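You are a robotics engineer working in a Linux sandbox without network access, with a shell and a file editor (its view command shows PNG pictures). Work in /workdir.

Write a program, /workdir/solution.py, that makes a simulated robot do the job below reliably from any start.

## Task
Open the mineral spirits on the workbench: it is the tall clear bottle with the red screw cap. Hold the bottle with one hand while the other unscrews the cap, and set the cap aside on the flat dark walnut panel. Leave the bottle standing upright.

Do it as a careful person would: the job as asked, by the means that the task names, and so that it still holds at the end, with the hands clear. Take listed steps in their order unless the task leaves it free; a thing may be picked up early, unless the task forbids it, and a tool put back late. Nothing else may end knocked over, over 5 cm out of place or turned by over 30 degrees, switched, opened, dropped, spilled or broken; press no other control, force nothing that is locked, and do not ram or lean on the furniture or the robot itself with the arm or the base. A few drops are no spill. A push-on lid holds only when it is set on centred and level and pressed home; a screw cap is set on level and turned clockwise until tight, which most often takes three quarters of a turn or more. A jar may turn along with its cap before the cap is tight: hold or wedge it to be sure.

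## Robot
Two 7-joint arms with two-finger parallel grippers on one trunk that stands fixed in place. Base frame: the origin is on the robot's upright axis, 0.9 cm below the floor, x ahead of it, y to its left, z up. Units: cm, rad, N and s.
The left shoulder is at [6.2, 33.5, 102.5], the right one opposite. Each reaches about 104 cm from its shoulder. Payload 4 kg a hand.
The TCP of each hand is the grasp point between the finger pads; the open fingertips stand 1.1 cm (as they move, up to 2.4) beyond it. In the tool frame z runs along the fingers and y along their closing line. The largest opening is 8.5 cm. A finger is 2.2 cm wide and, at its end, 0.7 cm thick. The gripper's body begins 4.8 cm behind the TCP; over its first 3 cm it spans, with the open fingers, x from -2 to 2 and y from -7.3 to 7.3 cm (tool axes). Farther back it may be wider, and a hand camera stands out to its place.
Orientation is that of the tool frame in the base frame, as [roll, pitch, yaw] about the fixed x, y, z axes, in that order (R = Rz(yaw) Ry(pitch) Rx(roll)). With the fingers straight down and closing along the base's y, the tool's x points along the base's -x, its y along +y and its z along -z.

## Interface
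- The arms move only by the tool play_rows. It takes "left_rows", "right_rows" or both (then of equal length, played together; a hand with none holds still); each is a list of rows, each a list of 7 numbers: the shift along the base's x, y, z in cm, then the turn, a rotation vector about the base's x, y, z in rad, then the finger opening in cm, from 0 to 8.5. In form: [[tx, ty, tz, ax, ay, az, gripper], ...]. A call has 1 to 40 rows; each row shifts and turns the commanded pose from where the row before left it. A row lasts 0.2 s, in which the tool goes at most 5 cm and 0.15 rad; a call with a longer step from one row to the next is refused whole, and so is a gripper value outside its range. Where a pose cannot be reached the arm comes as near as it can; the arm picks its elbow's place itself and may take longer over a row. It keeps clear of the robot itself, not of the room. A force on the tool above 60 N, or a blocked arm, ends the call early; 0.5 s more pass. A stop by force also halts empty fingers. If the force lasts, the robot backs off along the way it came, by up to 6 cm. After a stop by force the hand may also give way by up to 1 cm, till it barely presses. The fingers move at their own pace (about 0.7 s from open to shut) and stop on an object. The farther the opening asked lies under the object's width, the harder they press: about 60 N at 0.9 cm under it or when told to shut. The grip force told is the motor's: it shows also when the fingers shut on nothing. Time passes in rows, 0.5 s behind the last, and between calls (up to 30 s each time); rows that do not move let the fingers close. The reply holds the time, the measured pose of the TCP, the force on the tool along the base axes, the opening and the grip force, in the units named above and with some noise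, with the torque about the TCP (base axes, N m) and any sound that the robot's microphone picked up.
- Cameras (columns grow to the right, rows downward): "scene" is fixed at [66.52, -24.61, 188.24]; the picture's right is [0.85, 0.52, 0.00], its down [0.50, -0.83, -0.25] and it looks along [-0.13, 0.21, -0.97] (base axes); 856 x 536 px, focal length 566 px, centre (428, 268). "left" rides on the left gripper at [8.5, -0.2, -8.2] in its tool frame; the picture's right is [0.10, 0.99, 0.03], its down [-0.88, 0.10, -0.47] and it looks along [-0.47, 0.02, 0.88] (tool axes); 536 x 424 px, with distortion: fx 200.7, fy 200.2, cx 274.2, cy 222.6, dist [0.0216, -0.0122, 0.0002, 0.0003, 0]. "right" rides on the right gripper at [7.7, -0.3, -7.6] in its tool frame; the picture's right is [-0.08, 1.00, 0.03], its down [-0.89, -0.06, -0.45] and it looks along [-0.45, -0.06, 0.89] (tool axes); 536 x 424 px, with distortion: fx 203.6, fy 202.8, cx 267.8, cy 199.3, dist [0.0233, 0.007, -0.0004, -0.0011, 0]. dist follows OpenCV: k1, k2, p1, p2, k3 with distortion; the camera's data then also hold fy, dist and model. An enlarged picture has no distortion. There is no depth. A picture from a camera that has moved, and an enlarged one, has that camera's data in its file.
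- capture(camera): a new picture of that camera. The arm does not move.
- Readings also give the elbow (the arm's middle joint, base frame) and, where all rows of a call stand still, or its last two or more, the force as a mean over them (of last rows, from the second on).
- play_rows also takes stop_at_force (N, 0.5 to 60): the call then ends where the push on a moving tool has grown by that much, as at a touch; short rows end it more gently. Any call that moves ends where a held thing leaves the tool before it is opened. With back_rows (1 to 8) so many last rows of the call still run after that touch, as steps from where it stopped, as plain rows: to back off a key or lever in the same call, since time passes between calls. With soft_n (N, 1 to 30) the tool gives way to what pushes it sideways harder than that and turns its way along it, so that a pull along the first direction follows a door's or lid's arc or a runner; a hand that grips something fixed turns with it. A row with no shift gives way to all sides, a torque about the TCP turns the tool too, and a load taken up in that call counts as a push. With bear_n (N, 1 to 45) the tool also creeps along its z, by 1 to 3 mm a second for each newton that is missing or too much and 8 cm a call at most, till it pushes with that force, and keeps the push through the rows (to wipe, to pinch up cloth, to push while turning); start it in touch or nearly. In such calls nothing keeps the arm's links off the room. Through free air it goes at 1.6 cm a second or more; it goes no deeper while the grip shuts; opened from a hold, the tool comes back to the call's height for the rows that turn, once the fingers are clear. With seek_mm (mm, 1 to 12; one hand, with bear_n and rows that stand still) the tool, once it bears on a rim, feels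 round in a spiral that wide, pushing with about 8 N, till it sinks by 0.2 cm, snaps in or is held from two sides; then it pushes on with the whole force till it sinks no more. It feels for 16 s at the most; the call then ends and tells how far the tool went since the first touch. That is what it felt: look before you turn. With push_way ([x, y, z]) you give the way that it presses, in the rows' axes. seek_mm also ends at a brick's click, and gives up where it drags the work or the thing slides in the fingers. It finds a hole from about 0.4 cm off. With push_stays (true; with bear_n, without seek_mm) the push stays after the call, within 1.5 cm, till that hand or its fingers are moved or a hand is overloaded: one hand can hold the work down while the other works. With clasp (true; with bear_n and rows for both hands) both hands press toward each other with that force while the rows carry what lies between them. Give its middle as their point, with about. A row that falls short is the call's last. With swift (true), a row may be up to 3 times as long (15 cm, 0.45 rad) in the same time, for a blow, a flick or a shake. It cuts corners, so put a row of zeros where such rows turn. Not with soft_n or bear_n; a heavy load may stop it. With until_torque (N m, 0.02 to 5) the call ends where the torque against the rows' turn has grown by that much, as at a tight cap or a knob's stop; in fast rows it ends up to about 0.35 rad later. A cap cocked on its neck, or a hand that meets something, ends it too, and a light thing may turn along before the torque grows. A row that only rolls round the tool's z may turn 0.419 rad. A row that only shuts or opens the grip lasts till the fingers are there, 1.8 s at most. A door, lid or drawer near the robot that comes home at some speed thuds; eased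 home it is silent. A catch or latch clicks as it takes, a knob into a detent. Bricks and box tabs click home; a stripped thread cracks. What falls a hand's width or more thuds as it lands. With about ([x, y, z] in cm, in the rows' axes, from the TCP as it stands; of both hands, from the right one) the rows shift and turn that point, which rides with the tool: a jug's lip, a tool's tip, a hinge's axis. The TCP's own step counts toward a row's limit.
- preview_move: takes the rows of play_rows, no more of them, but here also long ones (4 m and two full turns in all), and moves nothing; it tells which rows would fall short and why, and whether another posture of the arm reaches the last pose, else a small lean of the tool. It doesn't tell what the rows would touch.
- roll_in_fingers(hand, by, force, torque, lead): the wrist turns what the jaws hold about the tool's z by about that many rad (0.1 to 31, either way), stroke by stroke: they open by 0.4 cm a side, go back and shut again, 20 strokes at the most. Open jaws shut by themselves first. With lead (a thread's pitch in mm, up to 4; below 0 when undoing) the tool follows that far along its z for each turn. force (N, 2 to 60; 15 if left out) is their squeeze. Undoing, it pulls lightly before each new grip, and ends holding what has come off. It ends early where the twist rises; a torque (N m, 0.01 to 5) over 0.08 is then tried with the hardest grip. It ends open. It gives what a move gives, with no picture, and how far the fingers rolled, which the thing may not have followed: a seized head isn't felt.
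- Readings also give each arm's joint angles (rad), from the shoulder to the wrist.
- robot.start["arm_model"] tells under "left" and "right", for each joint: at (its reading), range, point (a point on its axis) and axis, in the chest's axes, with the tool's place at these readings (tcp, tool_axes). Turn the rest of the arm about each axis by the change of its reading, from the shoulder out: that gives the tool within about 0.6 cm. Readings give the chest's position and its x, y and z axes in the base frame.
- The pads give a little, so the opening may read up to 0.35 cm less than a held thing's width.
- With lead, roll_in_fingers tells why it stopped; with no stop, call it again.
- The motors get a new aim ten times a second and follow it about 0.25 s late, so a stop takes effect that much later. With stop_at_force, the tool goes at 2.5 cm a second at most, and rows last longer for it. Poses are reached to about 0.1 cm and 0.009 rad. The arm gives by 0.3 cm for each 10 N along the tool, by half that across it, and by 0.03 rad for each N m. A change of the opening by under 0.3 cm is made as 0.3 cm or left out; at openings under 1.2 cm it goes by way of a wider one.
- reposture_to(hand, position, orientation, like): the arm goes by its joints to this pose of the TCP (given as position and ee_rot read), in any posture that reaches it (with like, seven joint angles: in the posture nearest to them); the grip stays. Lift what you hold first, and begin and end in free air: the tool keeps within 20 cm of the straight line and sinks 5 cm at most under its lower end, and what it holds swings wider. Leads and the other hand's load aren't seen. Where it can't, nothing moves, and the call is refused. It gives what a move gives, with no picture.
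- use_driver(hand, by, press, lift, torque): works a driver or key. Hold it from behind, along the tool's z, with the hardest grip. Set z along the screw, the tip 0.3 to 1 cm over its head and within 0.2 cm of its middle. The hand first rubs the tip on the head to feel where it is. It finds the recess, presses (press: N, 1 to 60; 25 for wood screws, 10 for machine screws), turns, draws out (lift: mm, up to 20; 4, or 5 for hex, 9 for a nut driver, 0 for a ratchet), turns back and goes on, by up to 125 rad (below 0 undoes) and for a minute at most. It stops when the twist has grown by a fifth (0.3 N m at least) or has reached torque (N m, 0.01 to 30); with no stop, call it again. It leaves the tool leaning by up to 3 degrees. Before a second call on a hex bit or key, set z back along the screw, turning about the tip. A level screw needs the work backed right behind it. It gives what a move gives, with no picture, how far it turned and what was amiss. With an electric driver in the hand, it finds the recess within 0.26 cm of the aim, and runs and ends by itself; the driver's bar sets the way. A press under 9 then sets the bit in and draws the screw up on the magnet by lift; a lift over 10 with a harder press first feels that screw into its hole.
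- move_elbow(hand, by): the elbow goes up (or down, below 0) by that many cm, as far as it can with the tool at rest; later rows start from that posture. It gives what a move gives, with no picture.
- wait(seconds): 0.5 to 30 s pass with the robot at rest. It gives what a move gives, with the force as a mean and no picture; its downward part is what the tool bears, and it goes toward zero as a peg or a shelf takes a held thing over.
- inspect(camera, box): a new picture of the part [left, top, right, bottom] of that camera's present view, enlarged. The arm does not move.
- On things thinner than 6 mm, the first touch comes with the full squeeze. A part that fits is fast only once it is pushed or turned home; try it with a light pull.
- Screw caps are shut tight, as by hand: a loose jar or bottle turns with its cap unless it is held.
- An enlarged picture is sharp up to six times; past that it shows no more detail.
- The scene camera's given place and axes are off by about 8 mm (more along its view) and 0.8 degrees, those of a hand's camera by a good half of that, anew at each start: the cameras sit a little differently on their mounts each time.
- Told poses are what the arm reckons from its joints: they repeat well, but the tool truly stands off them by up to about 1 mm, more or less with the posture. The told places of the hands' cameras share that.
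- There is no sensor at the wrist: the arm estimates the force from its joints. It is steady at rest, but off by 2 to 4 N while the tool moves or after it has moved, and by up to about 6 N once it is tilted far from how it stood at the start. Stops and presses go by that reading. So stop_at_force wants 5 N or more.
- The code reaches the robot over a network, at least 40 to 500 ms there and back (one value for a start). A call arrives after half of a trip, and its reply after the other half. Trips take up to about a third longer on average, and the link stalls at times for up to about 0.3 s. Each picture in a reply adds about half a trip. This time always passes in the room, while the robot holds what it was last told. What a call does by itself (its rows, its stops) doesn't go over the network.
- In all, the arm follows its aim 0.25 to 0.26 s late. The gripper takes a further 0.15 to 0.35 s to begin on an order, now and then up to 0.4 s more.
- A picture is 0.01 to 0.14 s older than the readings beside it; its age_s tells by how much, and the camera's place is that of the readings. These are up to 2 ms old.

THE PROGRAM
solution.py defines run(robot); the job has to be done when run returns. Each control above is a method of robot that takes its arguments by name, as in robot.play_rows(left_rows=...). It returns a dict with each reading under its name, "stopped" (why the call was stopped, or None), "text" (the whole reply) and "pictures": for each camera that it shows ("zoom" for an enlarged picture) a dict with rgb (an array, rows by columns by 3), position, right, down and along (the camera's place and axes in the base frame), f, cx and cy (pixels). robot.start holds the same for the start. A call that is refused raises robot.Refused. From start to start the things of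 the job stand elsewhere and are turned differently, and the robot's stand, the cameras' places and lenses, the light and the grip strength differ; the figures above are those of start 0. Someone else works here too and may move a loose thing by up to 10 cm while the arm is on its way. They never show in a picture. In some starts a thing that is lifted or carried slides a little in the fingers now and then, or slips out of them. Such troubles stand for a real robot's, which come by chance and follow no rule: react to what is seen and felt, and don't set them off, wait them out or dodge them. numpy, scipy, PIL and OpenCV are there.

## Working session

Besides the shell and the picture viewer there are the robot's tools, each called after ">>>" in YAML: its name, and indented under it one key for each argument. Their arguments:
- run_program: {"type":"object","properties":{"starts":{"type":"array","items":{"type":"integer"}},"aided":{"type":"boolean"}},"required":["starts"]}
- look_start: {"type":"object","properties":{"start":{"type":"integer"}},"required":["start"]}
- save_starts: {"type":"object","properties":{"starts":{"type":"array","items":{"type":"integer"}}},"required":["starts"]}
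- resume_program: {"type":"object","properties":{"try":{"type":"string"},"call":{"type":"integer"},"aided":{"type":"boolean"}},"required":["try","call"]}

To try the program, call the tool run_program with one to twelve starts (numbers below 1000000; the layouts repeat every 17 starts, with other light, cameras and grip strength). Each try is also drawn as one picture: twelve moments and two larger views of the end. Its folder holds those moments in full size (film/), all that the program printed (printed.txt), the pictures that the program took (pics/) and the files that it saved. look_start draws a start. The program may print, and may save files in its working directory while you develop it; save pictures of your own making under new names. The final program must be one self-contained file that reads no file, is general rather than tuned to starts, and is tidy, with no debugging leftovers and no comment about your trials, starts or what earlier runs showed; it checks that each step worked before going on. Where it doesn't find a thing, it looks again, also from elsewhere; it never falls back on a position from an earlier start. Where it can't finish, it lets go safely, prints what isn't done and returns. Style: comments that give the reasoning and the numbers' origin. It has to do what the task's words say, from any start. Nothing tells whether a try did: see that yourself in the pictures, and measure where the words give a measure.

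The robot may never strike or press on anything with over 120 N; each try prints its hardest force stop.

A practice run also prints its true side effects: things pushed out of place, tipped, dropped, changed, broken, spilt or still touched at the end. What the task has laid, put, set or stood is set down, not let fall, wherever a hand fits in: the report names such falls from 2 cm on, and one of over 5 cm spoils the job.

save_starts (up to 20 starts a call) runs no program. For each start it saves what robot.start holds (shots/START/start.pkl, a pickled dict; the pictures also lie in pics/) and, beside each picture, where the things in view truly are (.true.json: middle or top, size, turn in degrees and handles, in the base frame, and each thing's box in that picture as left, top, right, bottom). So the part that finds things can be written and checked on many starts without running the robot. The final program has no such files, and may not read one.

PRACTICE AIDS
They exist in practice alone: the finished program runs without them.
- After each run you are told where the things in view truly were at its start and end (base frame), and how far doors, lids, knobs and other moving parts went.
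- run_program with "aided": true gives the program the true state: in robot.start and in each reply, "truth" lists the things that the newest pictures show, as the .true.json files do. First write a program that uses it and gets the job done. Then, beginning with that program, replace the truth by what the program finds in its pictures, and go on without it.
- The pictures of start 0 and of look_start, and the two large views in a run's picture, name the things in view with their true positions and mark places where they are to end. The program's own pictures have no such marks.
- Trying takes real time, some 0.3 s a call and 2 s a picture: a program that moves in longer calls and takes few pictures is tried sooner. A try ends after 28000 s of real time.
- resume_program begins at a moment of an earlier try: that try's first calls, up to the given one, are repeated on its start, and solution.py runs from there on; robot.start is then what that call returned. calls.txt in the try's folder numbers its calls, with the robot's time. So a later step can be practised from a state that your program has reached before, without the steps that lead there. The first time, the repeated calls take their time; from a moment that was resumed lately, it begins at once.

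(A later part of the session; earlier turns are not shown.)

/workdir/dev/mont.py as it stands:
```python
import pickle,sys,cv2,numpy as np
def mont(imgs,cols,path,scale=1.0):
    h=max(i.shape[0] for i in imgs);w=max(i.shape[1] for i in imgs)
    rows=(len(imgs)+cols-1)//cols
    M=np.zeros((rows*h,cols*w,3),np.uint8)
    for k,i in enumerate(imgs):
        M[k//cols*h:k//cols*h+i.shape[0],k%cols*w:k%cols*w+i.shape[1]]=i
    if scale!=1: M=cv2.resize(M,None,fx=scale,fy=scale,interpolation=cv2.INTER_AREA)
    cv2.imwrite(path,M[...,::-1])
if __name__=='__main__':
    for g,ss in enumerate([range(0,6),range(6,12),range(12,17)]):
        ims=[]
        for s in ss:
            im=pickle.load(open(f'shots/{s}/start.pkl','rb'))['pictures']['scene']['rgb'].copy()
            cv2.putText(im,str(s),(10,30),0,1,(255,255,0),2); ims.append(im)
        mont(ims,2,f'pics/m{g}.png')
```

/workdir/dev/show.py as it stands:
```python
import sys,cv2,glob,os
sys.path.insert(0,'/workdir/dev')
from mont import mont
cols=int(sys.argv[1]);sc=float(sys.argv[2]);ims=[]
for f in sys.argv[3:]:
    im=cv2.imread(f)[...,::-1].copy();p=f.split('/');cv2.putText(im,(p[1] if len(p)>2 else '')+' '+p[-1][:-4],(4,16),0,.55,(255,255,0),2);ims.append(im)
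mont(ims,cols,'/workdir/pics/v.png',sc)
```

>>> run_program:
  starts: [0,1,2,3,4,5,6,7,8]
  aided: true

```text
start 0: the program ran to its end; ended at 37 s after 22 calls; force stops 0; side effects: none; picture: runs/015_start0/film.png
truly, at the start (base frame, cm): mineral spirits middle [64.7, 6.3, 94.5], turned -117.0 degrees; walnut back panel middle [75.7, -23.6, 84.1], turned -14.0 degrees; lid middle [64.7, 6.3, 105.3], turned -33.0 degrees; vice screw bar middle [50.5, 25.6, 87.5], turned to 0.0 degrees (shut 0.0, open 200.0); vice jaw middle [57.4, 26.2, 89.8], slid to 0.0 (shut 0.0, open 7.5)
truly, at the end (base frame, cm): mineral spirits middle [64.7, 6.3, 94.5], turned -117.0 degrees; walnut back panel middle [75.7, -23.6, 84.1], turned -14.0 degrees; lid middle [64.7, 6.3, 105.3], turned -33.0 degrees; vice jaw middle [57.4, 26.2, 89.8], slid to 0.0 (shut 0.0, open 7.5); vice screw bar middle [50.5, 25.6, 87.5], turned to 0.0 degrees (shut 0.0, open 200.0); brush cup middle [86.0, 23.3, 87.7], turned -43.0 degrees
truly, parts that move: vice screw bar turns from 0 (shut) to 200 (open) degrees: 0 at the start, 0 to 0 on the way, 0 at the end; vice jaw slides from 0 (shut) to 75 (open) mm: 0 at the start, 0 to 0 on the way, 0 at the end
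q0 0.433 0.62
None None True [ 0.1 -0.2  0.1  1.4 -0.2  1.1  0.3] True [ 0.1 -0.2  0.   1.3 -0.2  1.1  0.3]

start 1: the program ran to its end; ended at 42 s after 22 calls; force stops 0; side effects: none; picture: runs/015_start1/film.png
truly, at the start (base frame, cm): mineral spirits middle [67.7, -2.1, 106.6], turned 0.0 degrees; walnut back panel middle [70.0, -31.7, 94.7], turned 56.0 degrees; vice screw bar middle [50.6, 28.5, 98.6], turned to 0.0 degrees (shut 0.0, open 200.0); vice jaw middle [58.5, 28.0, 101.2], slid to 0.0 (shut 0.0, open 8.5); lid middle [67.7, -2.1, 118.8], turned 0.0 degrees
truly, at the end (base frame, cm): mineral spirits middle [67.7, -2.1, 106.6], turned 0.0 degrees; walnut back panel middle [70.0, -31.7, 94.7], turned 56.0 degrees; lid middle [67.7, -2.1, 118.8], turned 0.0 degrees; water spray bottle trigger middle [86.7, 13.1, 112.9], turned to -0.0 degrees (shut 0.0, open 20.0); brush cup middle [74.0, 11.5, 98.9], turned -9.0 degrees; vice jaw middle [58.5, 28.0, 101.2], slid to 0.0 (shut 0.0, open 8.5); water spray bottle middle [89.0, 10.7, 105.6], turned -46.0 degrees; vice screw bar middle [50.6, 28.5, 98.6], turned to 0.0 degrees (shut 0.0, open 200.0); glue bottle middle [91.5, -9.7, 103.7], turned -139.0 degrees
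truly, parts that move: vice screw bar turns from 0 (shut) to 200 (open) degrees: 0 at the start, 0 to 0 on the way, 0 at the end; vice jaw slides from 0 (shut) to 85 (open) mm: 0 at the start, 0 to 0 on the way, 0 at the end; water spray bottle trigger turns from 0 (shut) to 20 (open) degrees: -0 at the start, -0 to -0 on the way, -0 at the end
q0 2.012 -1.909
None None True [ 0.1 -0.2  0.1  1.4 -0.2  1.1  0.3] True [ 0.1 -0.2  0.   1.4 -0.3  1.1  0.3]

start 2: the program ran to its end; ended at 40 s after 22 calls; force stops 0; side effects: none; picture: runs/015_start2/film.png
truly, at the start (base frame, cm): mineral spirits middle [95.2, 10.5, 105.3], turned -84.0 degrees; walnut back panel middle [74.8, -17.9, 93.4], turned 10.0 degrees; vice screw bar middle [53.1, 31.9, 97.3], turned to 0.0 degrees (shut 0.0, open 200.0); vice jaw middle [61.0, 32.2, 99.9], slid to 0.0 (shut 0.0, open 8.5)
truly, at the end (base frame, cm): mineral spirits middle [95.2, 10.5, 105.3], turned -84.0 degrees; walnut back panel middle [74.8, -17.9, 93.4], turned 10.0 degrees; lid middle [95.2, 10.5, 117.4], turned -54.0 degrees; brush cup middle [102.6, 24.0, 97.5], turned -54.0 degrees; water spray bottle trigger middle [116.0, 23.3, 111.5], turned to -0.0 degrees (shut 0.0, open 20.0); glue bottle middle [109.5, 10.5, 101.8], turned -132.0 degrees; dowel tin middle [105.4, -5.2, 95.1], turned 33.0 degrees; water spray bottle middle [118.8, 21.5, 104.3], turned -33.0 degrees; vice jaw middle [61.0, 32.2, 99.9], slid to 0.0 (shut 0.0, open 8.5); stubby screwdriver middle [121.3, -11.7, 126.8], turned -101.0 degrees; dowel pin middle [99.1, -13.2, 92.9], turned 92.0 degrees
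truly, parts that move: vice screw bar turns from 0 (shut) to 200 (open) degrees: 0 at the start, 0 to 0 on the way, 0 at the end; vice jaw slides from 0 (shut) to 85 (open) mm: 0 at the start, 0 to 0 on the way, 0 at the end; water spray bottle trigger turns from 0 (shut) to 20 (open) degrees: -0 at the start, -0 to -0 on the way, -0 at the end
q0 -1.89 2.007
None None True [ 0.1 -0.2  0.   1.4 -0.3  1.1  0.3] True [ 0.1 -0.2  0.1  1.4 -0.2  1.1  0.3]

start 3: the program ran to its end; ended at 34 s after 20 calls; force stops 0; side effects: none; picture: runs/015_start3/film.png
truly, at the start (base frame, cm): mineral spirits middle [90.2, 5.6, 103.5], turned -86.0 degrees; walnut back panel middle [76.7, -30.2, 92.0], turned -139.0 degrees; vice screw bar middle [53.6, 26.4, 95.8], turned to -0.0 degrees (shut 0.0, open 200.0); vice jaw middle [61.3, 26.8, 98.3], slid to -0.0 (shut 0.0, open 8.2)
truly, at the end (base frame, cm): mineral spirits middle [90.2, 5.6, 103.5], turned -86.0 degrees; walnut back panel middle [76.7, -30.2, 92.0], turned -139.0 degrees; lid middle [90.2, 5.6, 115.2], turned -86.0 degrees; brush cup middle [92.2, 19.6, 96.2], turned -38.0 degrees; water spray bottle trigger middle [111.5, 20.0, 109.6], turned to -0.0 degrees (shut 0.0, open 20.0); vice jaw middle [61.3, 26.8, 98.3], slid to -0.0 (shut 0.0, open 8.2); glue bottle middle [110.7, 0.0, 100.2], turned -76.0 degrees; dowel tin middle [103.2, -6.0, 93.5], turned 42.0 degrees; water spray bottle middle [113.7, 17.8, 102.6], turned -45.0 degrees; vice screw bar middle [53.6, 26.4, 95.8], turned to -0.0 degrees (shut 0.0, open 200.0); left workbench drawer middle [81.6, -2.0, 78.6], slid to 0.0 (shut 0.0, open 39.5)
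truly, parts that move: vice screw bar turns from 0 (shut) to 200 (open) degrees: -0 at the start, -0 to -0 on the way, -0 at the end; vice jaw slides from 0 (shut) to 82 (open) mm: -0 at the start, -0 to -0 on the way, -0 at the end; water spray bottle trigger turns from 0 (shut) to 20 (open) degrees: -0 at the start, -0 to -0 on the way, -0 at the end; left workbench drawer slides from 0 (shut) to 395 (open) mm: 0 at the start, 0 to 0 on the way, 0 at the end
q0 0.424 0.55
True [ 0.1 -0.2  0.   1.4 -0.2  1.1  0.3] True [ 0.1 -0.2  0.   1.4 -0.3  1.1  0.3]

start 4: the program ran to its end; ended at 35 s after 22 calls; force stops 0; side effects: none; picture: runs/015_start4/film.png
truly, at the start (base frame, cm): mineral spirits middle [61.8, 3.4, 94.6], turned -100.0 degrees; walnut back panel middle [73.3, -15.0, 84.1], turned -61.0 degrees; lid middle [61.8, 3.4, 105.4], turned -100.0 degrees; vice screw bar middle [49.7, 30.3, 87.6], turned to -0.0 degrees (shut 0.0, open 200.0); vice jaw middle [56.8, 30.7, 89.8], slid to -0.0 (shut 0.0, open 7.5)
truly, at the end (base frame, cm): mineral spirits middle [61.8, 3.4, 94.6], turned -100.0 degrees; walnut back panel middle [73.3, -15.0, 84.1], turned -61.0 degrees; lid middle [61.8, 3.4, 105.4], turned -100.0 degrees; vice jaw middle [56.8, 30.7, 89.8], slid to -0.0 (shut 0.0, open 7.5); water spray bottle trigger middle [81.7, 21.1, 100.2], turned to -0.0 degrees (shut 0.0, open 20.0); vice screw bar middle [49.7, 30.3, 87.6], turned to -0.0 degrees (shut 0.0, open 200.0); glue bottle middle [85.1, 4.5, 91.1], turned -30.0 degrees; water spray bottle middle [84.0, 19.4, 93.8], turned -35.0 degrees; brush cup middle [75.3, 31.8, 87.7], turned -52.0 degrees
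truly, parts that move: vice screw bar turns from 0 (shut) to 200 (open) degrees: -0 at the start, -0 to -0 on the way, -0 at the end; vice jaw slides from 0 (shut) to 75 (open) mm: -0 at the start, -0 to -0 on the way, -0 at the end; water spray bottle trigger turns from 0 (shut) to 20 (open) degrees: -0 at the start, -0 to -0 on the way, -0 at the end; left workbench drawer slides from 0 (shut) to 363 (open) mm: 0 at the start, 0 to 0 on the way, 0 at the end
q0 0.52 0.548
None None True [ 0.1 -0.2  0.   1.4 -0.3  1.1  0.3] True [ 0.1 -0.2  0.1  1.4 -0.2  1.1  0.3]

start 5: the program ran to its end; ended at 36 s after 22 calls; force stops 0; side effects: none; picture: runs/015_start5/film.png
truly, at the start (base frame, cm): mineral spirits middle [70.4, 15.5, 103.0], turned 59.0 degrees; walnut back panel middle [83.0, -21.3, 91.5], turned 165.0 degrees; vice screw bar middle [51.1, 28.5, 95.3], turned to -0.0 degrees (shut 0.0, open 200.0); vice jaw middle [58.7, 29.2, 97.7], slid to -0.0 (shut 0.0, open 8.2); lid middle [70.4, 15.5, 114.8], turned 132.0 degrees
truly, at the end (base frame, cm): mineral spirits middle [70.4, 15.5, 103.0], turned 59.0 degrees; walnut back panel middle [83.0, -21.3, 91.5], turned 165.0 degrees; lid middle [70.4, 15.5, 114.8], turned 132.0 degrees; vice jaw middle [58.7, 29.2, 97.7], slid to -0.0 (shut 0.0, open 8.2); vice screw bar middle [51.1, 28.5, 95.3], turned to -0.0 degrees (shut 0.0, open 200.0); brush cup middle [88.6, 38.8, 95.3], turned 63.0 degrees; water spray bottle trigger middle [100.8, 32.9, 109.0], turned to -0.0 degrees (shut 0.0, open 20.0)
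truly, parts that move: vice screw bar turns from 0 (shut) to 200 (open) degrees: -0 at the start, -0 to -0 on the way, -0 at the end; vice jaw slides from 0 (shut) to 82 (open) mm: -0 at the start, -0 to -0 on the way, -0 at the end; water spray bottle trigger turns from 0 (shut) to 20 (open) degrees: -0 at the start, -0 to -0 on the way, -0 at the end
q0 1.105 0.611
None None True [ 0.1 -0.2  0.   1.4 -0.2  1.1  0.3] True [ 0.1 -0.2  0.1  1.4 -0.2  1.1  0.3]

start 6: the program ran to its end; ended at 37 s after 22 calls; force stops 0; side effects: none; picture: runs/015_start6/film.png
truly, at the start (base frame, cm): mineral spirits middle [65.7, -9.0, 93.6], turned 160.0 degrees; walnut back panel middle [71.1, -30.2, 83.1], turned 126.0 degrees; lid middle [65.7, -9.0, 104.4], turned -152.0 degrees; vice screw bar middle [54.6, 21.6, 86.6], turned to 0.0 degrees (shut 0.0, open 200.0); vice jaw middle [61.5, 20.9, 88.8], slid to 0.0 (shut 0.0, open 7.5)
truly, at the end (base frame, cm): mineral spirits middle [65.7, -9.0, 93.6], turned 160.0 degrees; walnut back panel middle [71.1, -30.2, 83.1], turned 126.0 degrees; lid middle [65.7, -9.0, 104.4], turned -152.0 degrees; water spray bottle trigger middle [88.6, 3.0, 99.1], turned to -0.0 degrees (shut 0.0, open 20.0); vice jaw middle [61.5, 20.9, 88.8], slid to 0.0 (shut 0.0, open 7.5); vice screw bar middle [54.6, 21.6, 86.6], turned to 0.0 degrees (shut 0.0, open 200.0); water spray bottle middle [89.8, 0.4, 92.8], turned -65.0 degrees; brush cup middle [79.2, 16.6, 87.3], turned -39.0 degrees
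truly, parts that move: vice screw bar turns from 0 (shut) to 200 (open) degrees: 0 at the start, 0 to 0 on the way, 0 at the end; vice jaw slides from 0 (shut) to 75 (open) mm: 0 at the start, 0 to 0 on the way, 0 at the end; water spray bottle trigger turns from 0 (shut) to 20 (open) degrees: -0 at the start, -0 to -0 on the way, -0 at the end
q0 0.452 -0.353
None None True [ 0.1 -0.2  0.   1.4 -0.3  1.1  0.3] True [ 0.  -0.2 -0.   1.4 -0.3  1.1  0.3]

start 7: the program ran to its end; ended at 35 s after 22 calls; force stops 0; side effects: none; picture: runs/015_start7/film.png
truly, at the start (base frame, cm): mineral spirits middle [88.6, 0.0, 97.4], turned -5.0 degrees; walnut back panel middle [77.2, -30.5, 86.6], turned 34.0 degrees; vice screw bar middle [57.0, 23.7, 90.1], turned to -0.0 degrees (shut 0.0, open 200.0); vice jaw middle [64.3, 23.5, 92.4], slid to -0.0 (shut 0.0, open 7.7)
truly, at the end (base frame, cm): mineral spirits middle [88.6, 0.0, 97.4], turned -5.0 degrees; walnut back panel middle [77.2, -30.5, 86.6], turned 34.0 degrees; lid middle [88.6, 0.0, 108.4], turned 30.0 degrees; water spray bottle trigger middle [102.6, 16.4, 103.0], turned to -0.0 degrees (shut 0.0, open 20.0); water spray bottle middle [101.4, 13.7, 96.5], turned -114.0 degrees; glue bottle middle [105.1, -0.3, 94.1], turned -61.0 degrees; brush cup middle [85.6, 25.5, 90.2], turned -40.0 degrees; vice jaw middle [64.3, 23.5, 92.4], slid to -0.0 (shut 0.0, open 7.7); vice screw bar middle [57.0, 23.7, 90.1], turned to -0.0 degrees (shut 0.0, open 200.0); dowel tin middle [107.5, -16.7, 88.1], turned -33.0 degrees; dowel pin middle [96.1, -25.0, 86.1], turned 71.0 degrees; stubby screwdriver middle [115.2, -22.3, 116.9], turned -134.0 degrees; dowel pin middle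 [101.5, -22.2, 86.1], turned 86.0 degrees; adjustable wrench middle [115.5, 2.0, 86.1], turned -81.0 degrees
truly, parts that move: vice screw bar turns from 0 (shut) to 200 (open) degrees: -0 at the start, -0 to -0 on the way, -0 at the end; vice jaw slides from 0 (shut) to 77 (open) mm: -0 at the start, -0 to -0 on the way, -0 at the end; water spray bottle trigger turns from 0 (shut) to 20 (open) degrees: -0 at the start, -0 to -0 on the way, -0 at the end
q0 0.532 0.436
None None True [ 0.1 -0.2  0.   1.4 -0.3  1.1  0.3] True [ 0.1 -0.2  0.1  1.3 -0.2  1.1  0.3]

start 8: the program ran to its end; ended at 47 s after 22 calls; force stops 0; side effects: none; picture: runs/015_start8/film.png
truly, at the start (base frame, cm): mineral spirits middle [76.0, 7.2, 95.3], turned -170.0 degrees; walnut back panel middle [76.6, -11.9, 84.7], turned 69.0 degrees; vice screw bar middle [55.6, 26.6, 88.2], turned to -0.0 degrees (shut 0.0, open 200.0); vice jaw middle [62.7, 26.8, 90.4], slid to -0.0 (shut 0.0, open 7.6); lid middle [76.0, 7.2, 106.2], turned -102.0 degrees
truly, at the end (base frame, cm): mineral spirits middle [76.0, 7.2, 95.3], turned -170.0 degrees; walnut back panel middle [76.6, -11.9, 84.7], turned 69.0 degrees; lid middle [76.0, 7.2, 106.2], turned -102.0 degrees; vice jaw middle [62.7, 26.8, 90.4], slid to -0.0 (shut 0.0, open 7.6); water spray bottle trigger middle [92.8, 20.6, 100.9], turned to -0.0 degrees (shut 0.0, open 20.0); vice screw bar middle [55.6, 26.6, 88.2], turned to -0.0 degrees (shut 0.0, open 200.0); brush cup middle [87.0, 27.3, 88.4], turned 26.0 degrees; glue bottle middle [96.1, 6.9, 92.6], turned -38.0 degrees; water spray bottle middle [95.6, 20.0, 94.4], turned -14.0 degrees
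truly, parts that move: vice screw bar turns from 0 (shut) to 200 (open) degrees: -0 at the start, -0 to -0 on the way, -0 at the end; vice jaw slides from 0 (shut) to 76 (open) mm: -0 at the start, -0 to -0 on the way, -0 at the end; water spray bottle trigger turns from 0 (shut) to 20 (open) degrees: -0 at the start, -0 to -0 on the way, -0 at the end
q0 0.569 0.578
None None True [ 0.1 -0.2  0.   1.4 -0.2  1.1  0.3] True [ 0.1 -0.2  0.   1.4 -0.3  1.1  0.3]
```

>>> run_program:
  starts: [9,10,11,12,13,14,15,16]
  aided: true

```text
start 9: the program ran to its end; ended at 36 s after 22 calls; force stops 0; side effects: none; picture: runs/016_start9/film.png
truly, at the start (base frame, cm): mineral spirits middle [64.1, 6.0, 92.8], turned -62.0 degrees; walnut back panel middle [71.3, -17.9, 82.4], turned 79.0 degrees; lid middle [64.1, 6.0, 103.4], turned -8.0 degrees; vice screw bar middle [55.6, 21.7, 85.9], turned to 0.0 degrees (shut 0.0, open 200.0); vice jaw middle [62.5, 20.9, 88.1], slid to 0.0 (shut 0.0, open 7.4)
truly, at the end (base frame, cm): mineral spirits middle [64.1, 6.0, 92.8], turned -62.0 degrees; walnut back panel middle [71.3, -17.9, 82.4], turned 79.0 degrees; lid middle [64.1, 6.0, 103.4], turned -8.0 degrees; vice jaw middle [62.5, 20.9, 88.1], slid to 0.0 (shut 0.0, open 7.4); vice screw bar middle [55.6, 21.7, 85.9], turned to 0.0 degrees (shut 0.0, open 200.0); brush cup middle [81.9, 18.4, 86.3], turned -31.0 degrees; water spray bottle trigger middle [97.1, 17.8, 98.3], turned to -0.0 degrees (shut 0.0, open 20.0)
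truly, parts that move: vice screw bar turns from 0 (shut) to 200 (open) degrees: 0 at the start, 0 to 0 on the way, 0 at the end; vice jaw slides from 0 (shut) to 74 (open) mm: 0 at the start, 0 to 0 on the way, 0 at the end; water spray bottle trigger turns from 0 (shut) to 20 (open) degrees: -0 at the start, -0 to -0 on the way, -0 at the end
q0 -0.728 0.661
None None True [ 0.1 -0.2  0.   1.4 -0.3  1.1  0.3] True [ 0.1 -0.2  0.1  1.3 -0.2  1.1  0.3]

start 10: the program ran to its end; ended at 40 s after 22 calls; force stops 0; side effects: none; picture: runs/016_start10/film.png
truly, at the start (base frame, cm): mineral spirits middle [84.3, 10.6, 93.3], turned -170.0 degrees; walnut back panel middle [71.8, -19.2, 82.8], turned 17.0 degrees; vice screw bar middle [51.1, 27.8, 86.2], turned to 0.0 degrees (shut 0.0, open 200.0); vice jaw middle [58.0, 28.6, 88.5], slid to 0.0 (shut 0.0, open 7.5)
truly, at the end (base frame, cm): mineral spirits middle [84.3, 10.6, 93.3], turned -170.0 degrees; walnut back panel middle [71.8, -19.2, 82.8], turned 17.0 degrees; lid middle [84.3, 10.6, 104.0], turned -124.0 degrees; brush cup middle [85.5, 26.4, 86.7], turned -7.0 degrees; vice jaw middle [58.0, 28.6, 88.5], slid to 0.0 (shut 0.0, open 7.5); water spray bottle trigger middle [106.5, 23.2, 98.8], turned to -0.0 degrees (shut 0.0, open 20.0); glue bottle middle [102.8, 6.3, 89.9], turned -68.0 degrees; dowel tin middle [98.5, -2.2, 84.1], turned 22.0 degrees; vice screw bar middle [51.1, 27.8, 86.2], turned to 0.0 degrees (shut 0.0, open 200.0); water spray bottle middle [107.5, 20.5, 92.4], turned -68.0 degrees; dowel pin middle [92.8, -13.2, 82.4], turned 145.0 degrees; dowel pin middle [101.6, -11.5, 82.4], turned 87.0 degrees
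truly, parts that move: vice screw bar turns from 0 (shut) to 200 (open) degrees: 0 at the start, 0 to 0 on the way, 0 at the end; vice jaw slides from 0 (shut) to 75 (open) mm: 0 at the start, 0 to 0 on the way, 0 at the end; water spray bottle trigger turns from 0 (shut) to 20 (open) degrees: -0 at the start, -0 to -0 on the way, -0 at the end
q0 -0.948 0.527
None None True [ 0.  -0.2 -0.   1.4 -0.3  1.1  0.3] True [ 0.1 -0.2  0.   1.4 -0.2  1.1  0.3]

start 11: the program ran to its end; ended at 36 s after 22 calls; force stops 0; side effects: none; picture: runs/016_start11/film.png
truly, at the start (base frame, cm): mineral spirits middle [96.0, -1.4, 102.0], turned 144.0 degrees; walnut back panel middle [75.4, -5.4, 90.5], turned 8.0 degrees; vice screw bar middle [54.4, 27.4, 94.2], turned to -0.0 degrees (shut 0.0, open 200.0); vice jaw middle [62.0, 27.5, 96.7], slid to -0.0 (shut 0.0, open 8.2)
truly, at the end (base frame, cm): mineral spirits middle [96.0, -1.4, 102.0], turned 144.0 degrees; walnut back panel middle [75.4, -5.4, 90.5], turned 8.0 degrees; lid middle [96.0, -1.4, 113.7], turned -147.0 degrees; glue bottle middle [102.5, 14.8, 98.0], turned -113.0 degrees; dowel tin middle [102.5, -9.0, 91.9], turned -1.0 degrees; water spray bottle trigger middle [104.1, 31.7, 108.0], turned to -0.0 degrees (shut 0.0, open 20.0); dowel pin middle [96.2, -16.9, 90.0], turned 82.0 degrees; water spray bottle middle [106.6, 29.7, 101.0], turned -38.0 degrees; dowel pin middle [100.4, -24.4, 90.0], turned 87.0 degrees; brush cup middle [86.9, 34.9, 94.3], turned 34.0 degrees; adjustable wrench middle [116.8, -4.9, 90.2], turned -35.0 degrees; vice jaw middle [62.0, 27.5, 96.7], slid to -0.0 (shut 0.0, open 8.2); left workbench drawer middle [80.9, -2.3, 77.0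], slid to 0.0 (shut 0.0, open 39.5)
truly, parts that move: vice screw bar turns from 0 (shut) to 200 (open) degrees: -0 at the start, -0 to -0 on the way, -0 at the end; vice jaw slides from 0 (shut) to 82 (open) mm: -0 at the start, -0 to -0 on the way, -0 at the end; water spray bottle trigger turns from 0 (shut) to 20 (open) degrees: -0 at the start, -0 to -0 on the way, -0 at the end; left workbench drawer slides from 0 (shut) to 395 (open) mm: 0 at the start, 0 to 0 on the way, 0 at the end
q0 0.511 0.569
None None True [ 0.1 -0.2  0.   1.4 -0.3  1.1  0.3] True [ 0.1 -0.2  0.1  1.4 -0.2  1.1  0.3]

start 12: the program ran to its end; ended at 34 s after 22 calls; force stops 0; side effects: none; picture: runs/016_start12/film.png
truly, at the start (base frame, cm): mineral spirits middle [69.0, -2.3, 103.0], turned 98.0 degrees; walnut back panel middle [76.3, -25.1, 91.5], turned -45.0 degrees; lid middle [69.0, -2.3, 114.7], turned 98.0 degrees; vice screw bar middle [51.0, 28.9, 95.3], turned to -0.0 degrees (shut 0.0, open 200.0); vice jaw middle [58.7, 29.2, 97.7], slid to -0.0 (shut 0.0, open 8.2)
truly, at the end (base frame, cm): mineral spirits middle [69.0, -2.3, 103.0], turned 98.0 degrees; walnut back panel middle [76.3, -25.1, 91.5], turned -45.0 degrees; lid middle [69.0, -2.3, 114.7], turned 98.0 degrees; water spray bottle trigger middle [89.1, 17.9, 109.0], turned to -0.0 degrees (shut 0.0, open 20.0); glue bottle middle [85.9, 3.9, 99.3], turned -76.0 degrees; vice jaw middle [58.7, 29.2, 97.7], slid to -0.0 (shut 0.0, open 8.2); brush cup middle [77.4, 23.7, 95.4], turned -2.0 degrees; water spray bottle middle [90.7, 15.2, 102.1], turned -60.0 degrees; vice screw bar middle [51.0, 28.9, 95.3], turned to -0.0 degrees (shut 0.0, open 200.0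)
truly, parts that move: vice screw bar turns from 0 (shut) to 200 (open) degrees: -0 at the start, -0 to -0 on the way, -0 at the end; vice jaw slides from 0 (shut) to 82 (open) mm: -0 at the start, -0 to -0 on the way, -0 at the end; water spray bottle trigger turns from 0 (shut) to 20 (open) degrees: -0 at the start, -0 to -0 on the way, -0 at the end
q0 0.628 0.487
None None True [ 0.1 -0.2  0.1  1.4 -0.2  1.1  0.3] True [ 0.1 -0.2  0.   1.3 -0.2  1.1  0.3]

start 13: the program ran to its end; ended at 33 s after 22 calls; force stops 0; side effects: none; picture: runs/016_start13/film.png
truly, at the start (base frame, cm): mineral spirits middle [64.8, -0.9, 96.3], turned -177.0 degrees; walnut back panel middle [74.6, -21.7, 85.6], turned 103.0 degrees; vice screw bar middle [46.3, 20.7, 89.1], turned to 0.0 degrees (shut 0.0, open 200.0); vice jaw middle [53.4, 21.0, 91.4], slid to 0.0 (shut 0.0, open 7.6); lid middle [64.8, -0.9, 107.2], turned -177.0 degrees
truly, at the end (base frame, cm): mineral spirits middle [64.8, -0.9, 96.3], turned -177.0 degrees; walnut back panel middle [74.6, -21.7, 85.6], turned 103.0 degrees; lid middle [64.8, -0.9, 107.2], turned -177.0 degrees; vice jaw middle [53.4, 21.0, 91.4], slid to 0.0 (shut 0.0, open 7.6); vice screw bar middle [46.3, 20.7, 89.1], turned to 0.0 degrees (shut 0.0, open 200.0); brush cup middle [80.9, 19.8, 89.2], turned -10.0 degrees; water spray bottle trigger middle [92.8, 17.4, 101.9], turned to -0.0 degrees (shut 0.0, open 20.0); water spray bottle middle [95.0, 15.6, 95.4], turned -40.0 degrees
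truly, parts that move: vice screw bar turns from 0 (shut) to 200 (open) degrees: 0 at the start, 0 to 0 on the way, 0 at the end; vice jaw slides from 0 (shut) to 76 (open) mm: 0 at the start, 0 to 0 on the way, 0 at the end; water spray bottle trigger turns from 0 (shut) to 20 (open) degrees: -0 at the start, -0 to -0 on the way, -0 at the end; left workbench drawer slides from 0 (shut) to 340 (open) mm: 0 at the start, 0 to 0 on the way, 0 at the end
q0 0.552 0.529
None None True [ 0.1 -0.2  0.   1.4 -0.2  1.1  0.3] True [ 0.1 -0.2  0.   1.4 -0.3  1.1  0.3]

start 14: the program ran to its end; ended at 41 s after 22 calls; force stops 0; side effects: none; picture: runs/016_start14/film.png
truly, at the start (base frame, cm): mineral spirits middle [71.7, 5.0, 92.7], turned -101.0 degrees; walnut back panel middle [76.9, -16.8, 82.3], turned 89.0 degrees; vice screw bar middle [50.9, 28.7, 85.7], turned to 0.0 degrees (shut 0.0, open 200.0); vice jaw middle [57.8, 29.5, 87.9], slid to 0.0 (shut 0.0, open 7.4); lid middle [71.7, 5.0, 103.3], turned -101.0 degrees
truly, at the end (base frame, cm): mineral spirits middle [71.7, 5.0, 92.7], turned -101.0 degrees; walnut back panel middle [76.9, -16.8, 82.3], turned 89.0 degrees; lid middle [71.7, 5.0, 103.3], turned -101.0 degrees; vice jaw middle [57.8, 29.5, 87.9], slid to 0.0 (shut 0.0, open 7.4); vice screw bar middle [50.9, 28.7, 85.7], turned to 0.0 degrees (shut 0.0, open 200.0); brush cup middle [87.6, 28.3, 86.0], turned 45.0 degrees; glue bottle middle [98.9, 10.8, 90.1], turned -104.0 degrees; dowel tin middle [94.6, -3.6, 83.9], turned -9.0 degrees
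truly, parts that move: vice screw bar turns from 0 (shut) to 200 (open) degrees: 0 at the start, 0 to 0 on the way, 0 at the end; vice jaw slides from 0 (shut) to 74 (open) mm: 0 at the start, 0 to 0 on the way, 0 at the end; water spray bottle trigger turns from 0 (shut) to 20 (open) degrees: -0 at the start, -0 to -0 on the way, -0 at the end
q0 -0.187 0.492
None None True [ 0.1 -0.2  0.   1.4 -0.3  1.1  0.3] True [ 0.1 -0.2  0.   1.4 -0.3  1.1  0.3]

start 15: the program ran to its end; ended at 37 s after 22 calls; force stops 0; side effects: none; picture: runs/016_start15/film.png
truly, at the start (base frame, cm): mineral spirits middle [71.3, 6.4, 98.3], turned 155.0 degrees; walnut back panel middle [74.4, -21.9, 87.3], turned -112.0 degrees; vice screw bar middle [58.5, 23.5, 90.9], turned to 0.0 degrees (shut 0.0, open 200.0); lid middle [71.3, 6.4, 109.4], turned 155.0 degrees
truly, at the end (base frame, cm): mineral spirits middle [71.3, 6.4, 98.3], turned 155.0 degrees; walnut back panel middle [74.4, -21.9, 87.3], turned -112.0 degrees; lid middle [71.3, 6.4, 109.4], turned 155.0 degrees; vice jaw middle [65.8, 23.2, 93.3], slid to 0.0 (shut 0.0, open 7.8); vice screw bar middle [58.5, 23.5, 90.9], turned to 0.0 degrees (shut 0.0, open 200.0); brush cup middle [82.5, 11.3, 91.3], turned 2.0 degrees; water spray bottle trigger middle [94.2, 9.2, 104.0], turned to -0.0 degrees (shut 0.0, open 20.0); water spray bottle middle [92.9, 6.5, 97.4], turned -117.0 degrees
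truly, parts that move: vice screw bar turns from 0 (shut) to 200 (open) degrees: 0 at the start, 0 to 0 on the way, 0 at the end; vice jaw slides from 0 (shut) to 78 (open) mm: 0 at the start, 0 to 0 on the way, 0 at the end; water spray bottle trigger turns from 0 (shut) to 20 (open) degrees: -0 at the start, -0 to -0 on the way, -0 at the end
q0 0.572 0.555
None None True [ 0.1 -0.2  0.1  1.4 -0.2  1.1  0.3] True [ 0.1 -0.2  0.   1.4 -0.3  1.1  0.3]

start 16: the program ran to its end; ended at 37 s after 22 calls; force stops 0; side effects: none; picture: runs/016_start16/film.png
truly, at the start (base frame, cm): mineral spirits middle [89.0, 1.3, 104.6], turned 94.0 degrees; walnut back panel middle [75.5, -25.4, 92.9], turned -113.0 degrees; vice screw bar middle [59.5, 23.0, 96.7], turned to -0.0 degrees (shut 0.0, open 200.0); vice jaw middle [67.3, 22.6, 99.2], slid to -0.0 (shut 0.0, open 8.4)
truly, at the end (base frame, cm): mineral spirits middle [89.0, 1.3, 104.6], turned 94.0 degrees; walnut back panel middle [75.5, -25.4, 92.9], turned -113.0 degrees; lid middle [89.0, 1.3, 116.6], turned 158.0 degrees; water spray bottle trigger middle [104.6, 5.5, 110.8], turned to -0.0 degrees (shut 0.0, open 20.0); brush cup middle [92.6, 16.4, 97.1], turned 40.0 degrees; vice jaw middle [67.3, 22.6, 99.2], slid to -0.0 (shut 0.0, open 8.4); water spray bottle middle [107.3, 3.7, 103.7], turned -35.0 degrees; glue bottle middle [106.8, -6.7, 101.8], turned -95.0 degrees; vice screw bar middle [59.5, 23.0, 96.7], turned to -0.0 degrees (shut 0.0, open 200.0); dowel tin middle [104.0, -16.9, 94.5], turned 23.0 degrees
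truly, parts that move: vice screw bar turns from 0 (shut) to 200 (open) degrees: -0 at the start, -0 to -0 on the way, -0 at the end; vice jaw slides from 0 (shut) to 84 (open) mm: -0 at the start, -0 to -0 on the way, -0 at the end; water spray bottle trigger turns from 0 (shut) to 20 (open) degrees: -0 at the start, -0 to -0 on the way, -0 at the end
q0 1.885 1.963
None None True [ 0.1 -0.2  0.1  1.4 -0.2  1.1  0.3] True [ 0.1 -0.2  0.1  1.4 -0.2  1.1  0.3]
```

```bash
cd /workdir; ls runs/016_start11/pics/*.png | xargs -n1 basename | tr '\n' ' '; python3 dev/show.py 4 .85 $(ls runs/016_start11/pics/*.png | grep -v 000_ | grep -v scene | head -8) $(ls runs/015_start6/pics/*.png | grep -v 000_ | grep -v scene | head -4)
```

```text
000_left.png 000_right.png 000_scene.png 007_scene.png 008_left.png 009_right.png 011_left.png 012_zoom.png 015_left.png 016_zoom.png 018_left.png 019_zoom.png 022_left.png 023_zoom.png 025_left.png 026_zoom.png 
```

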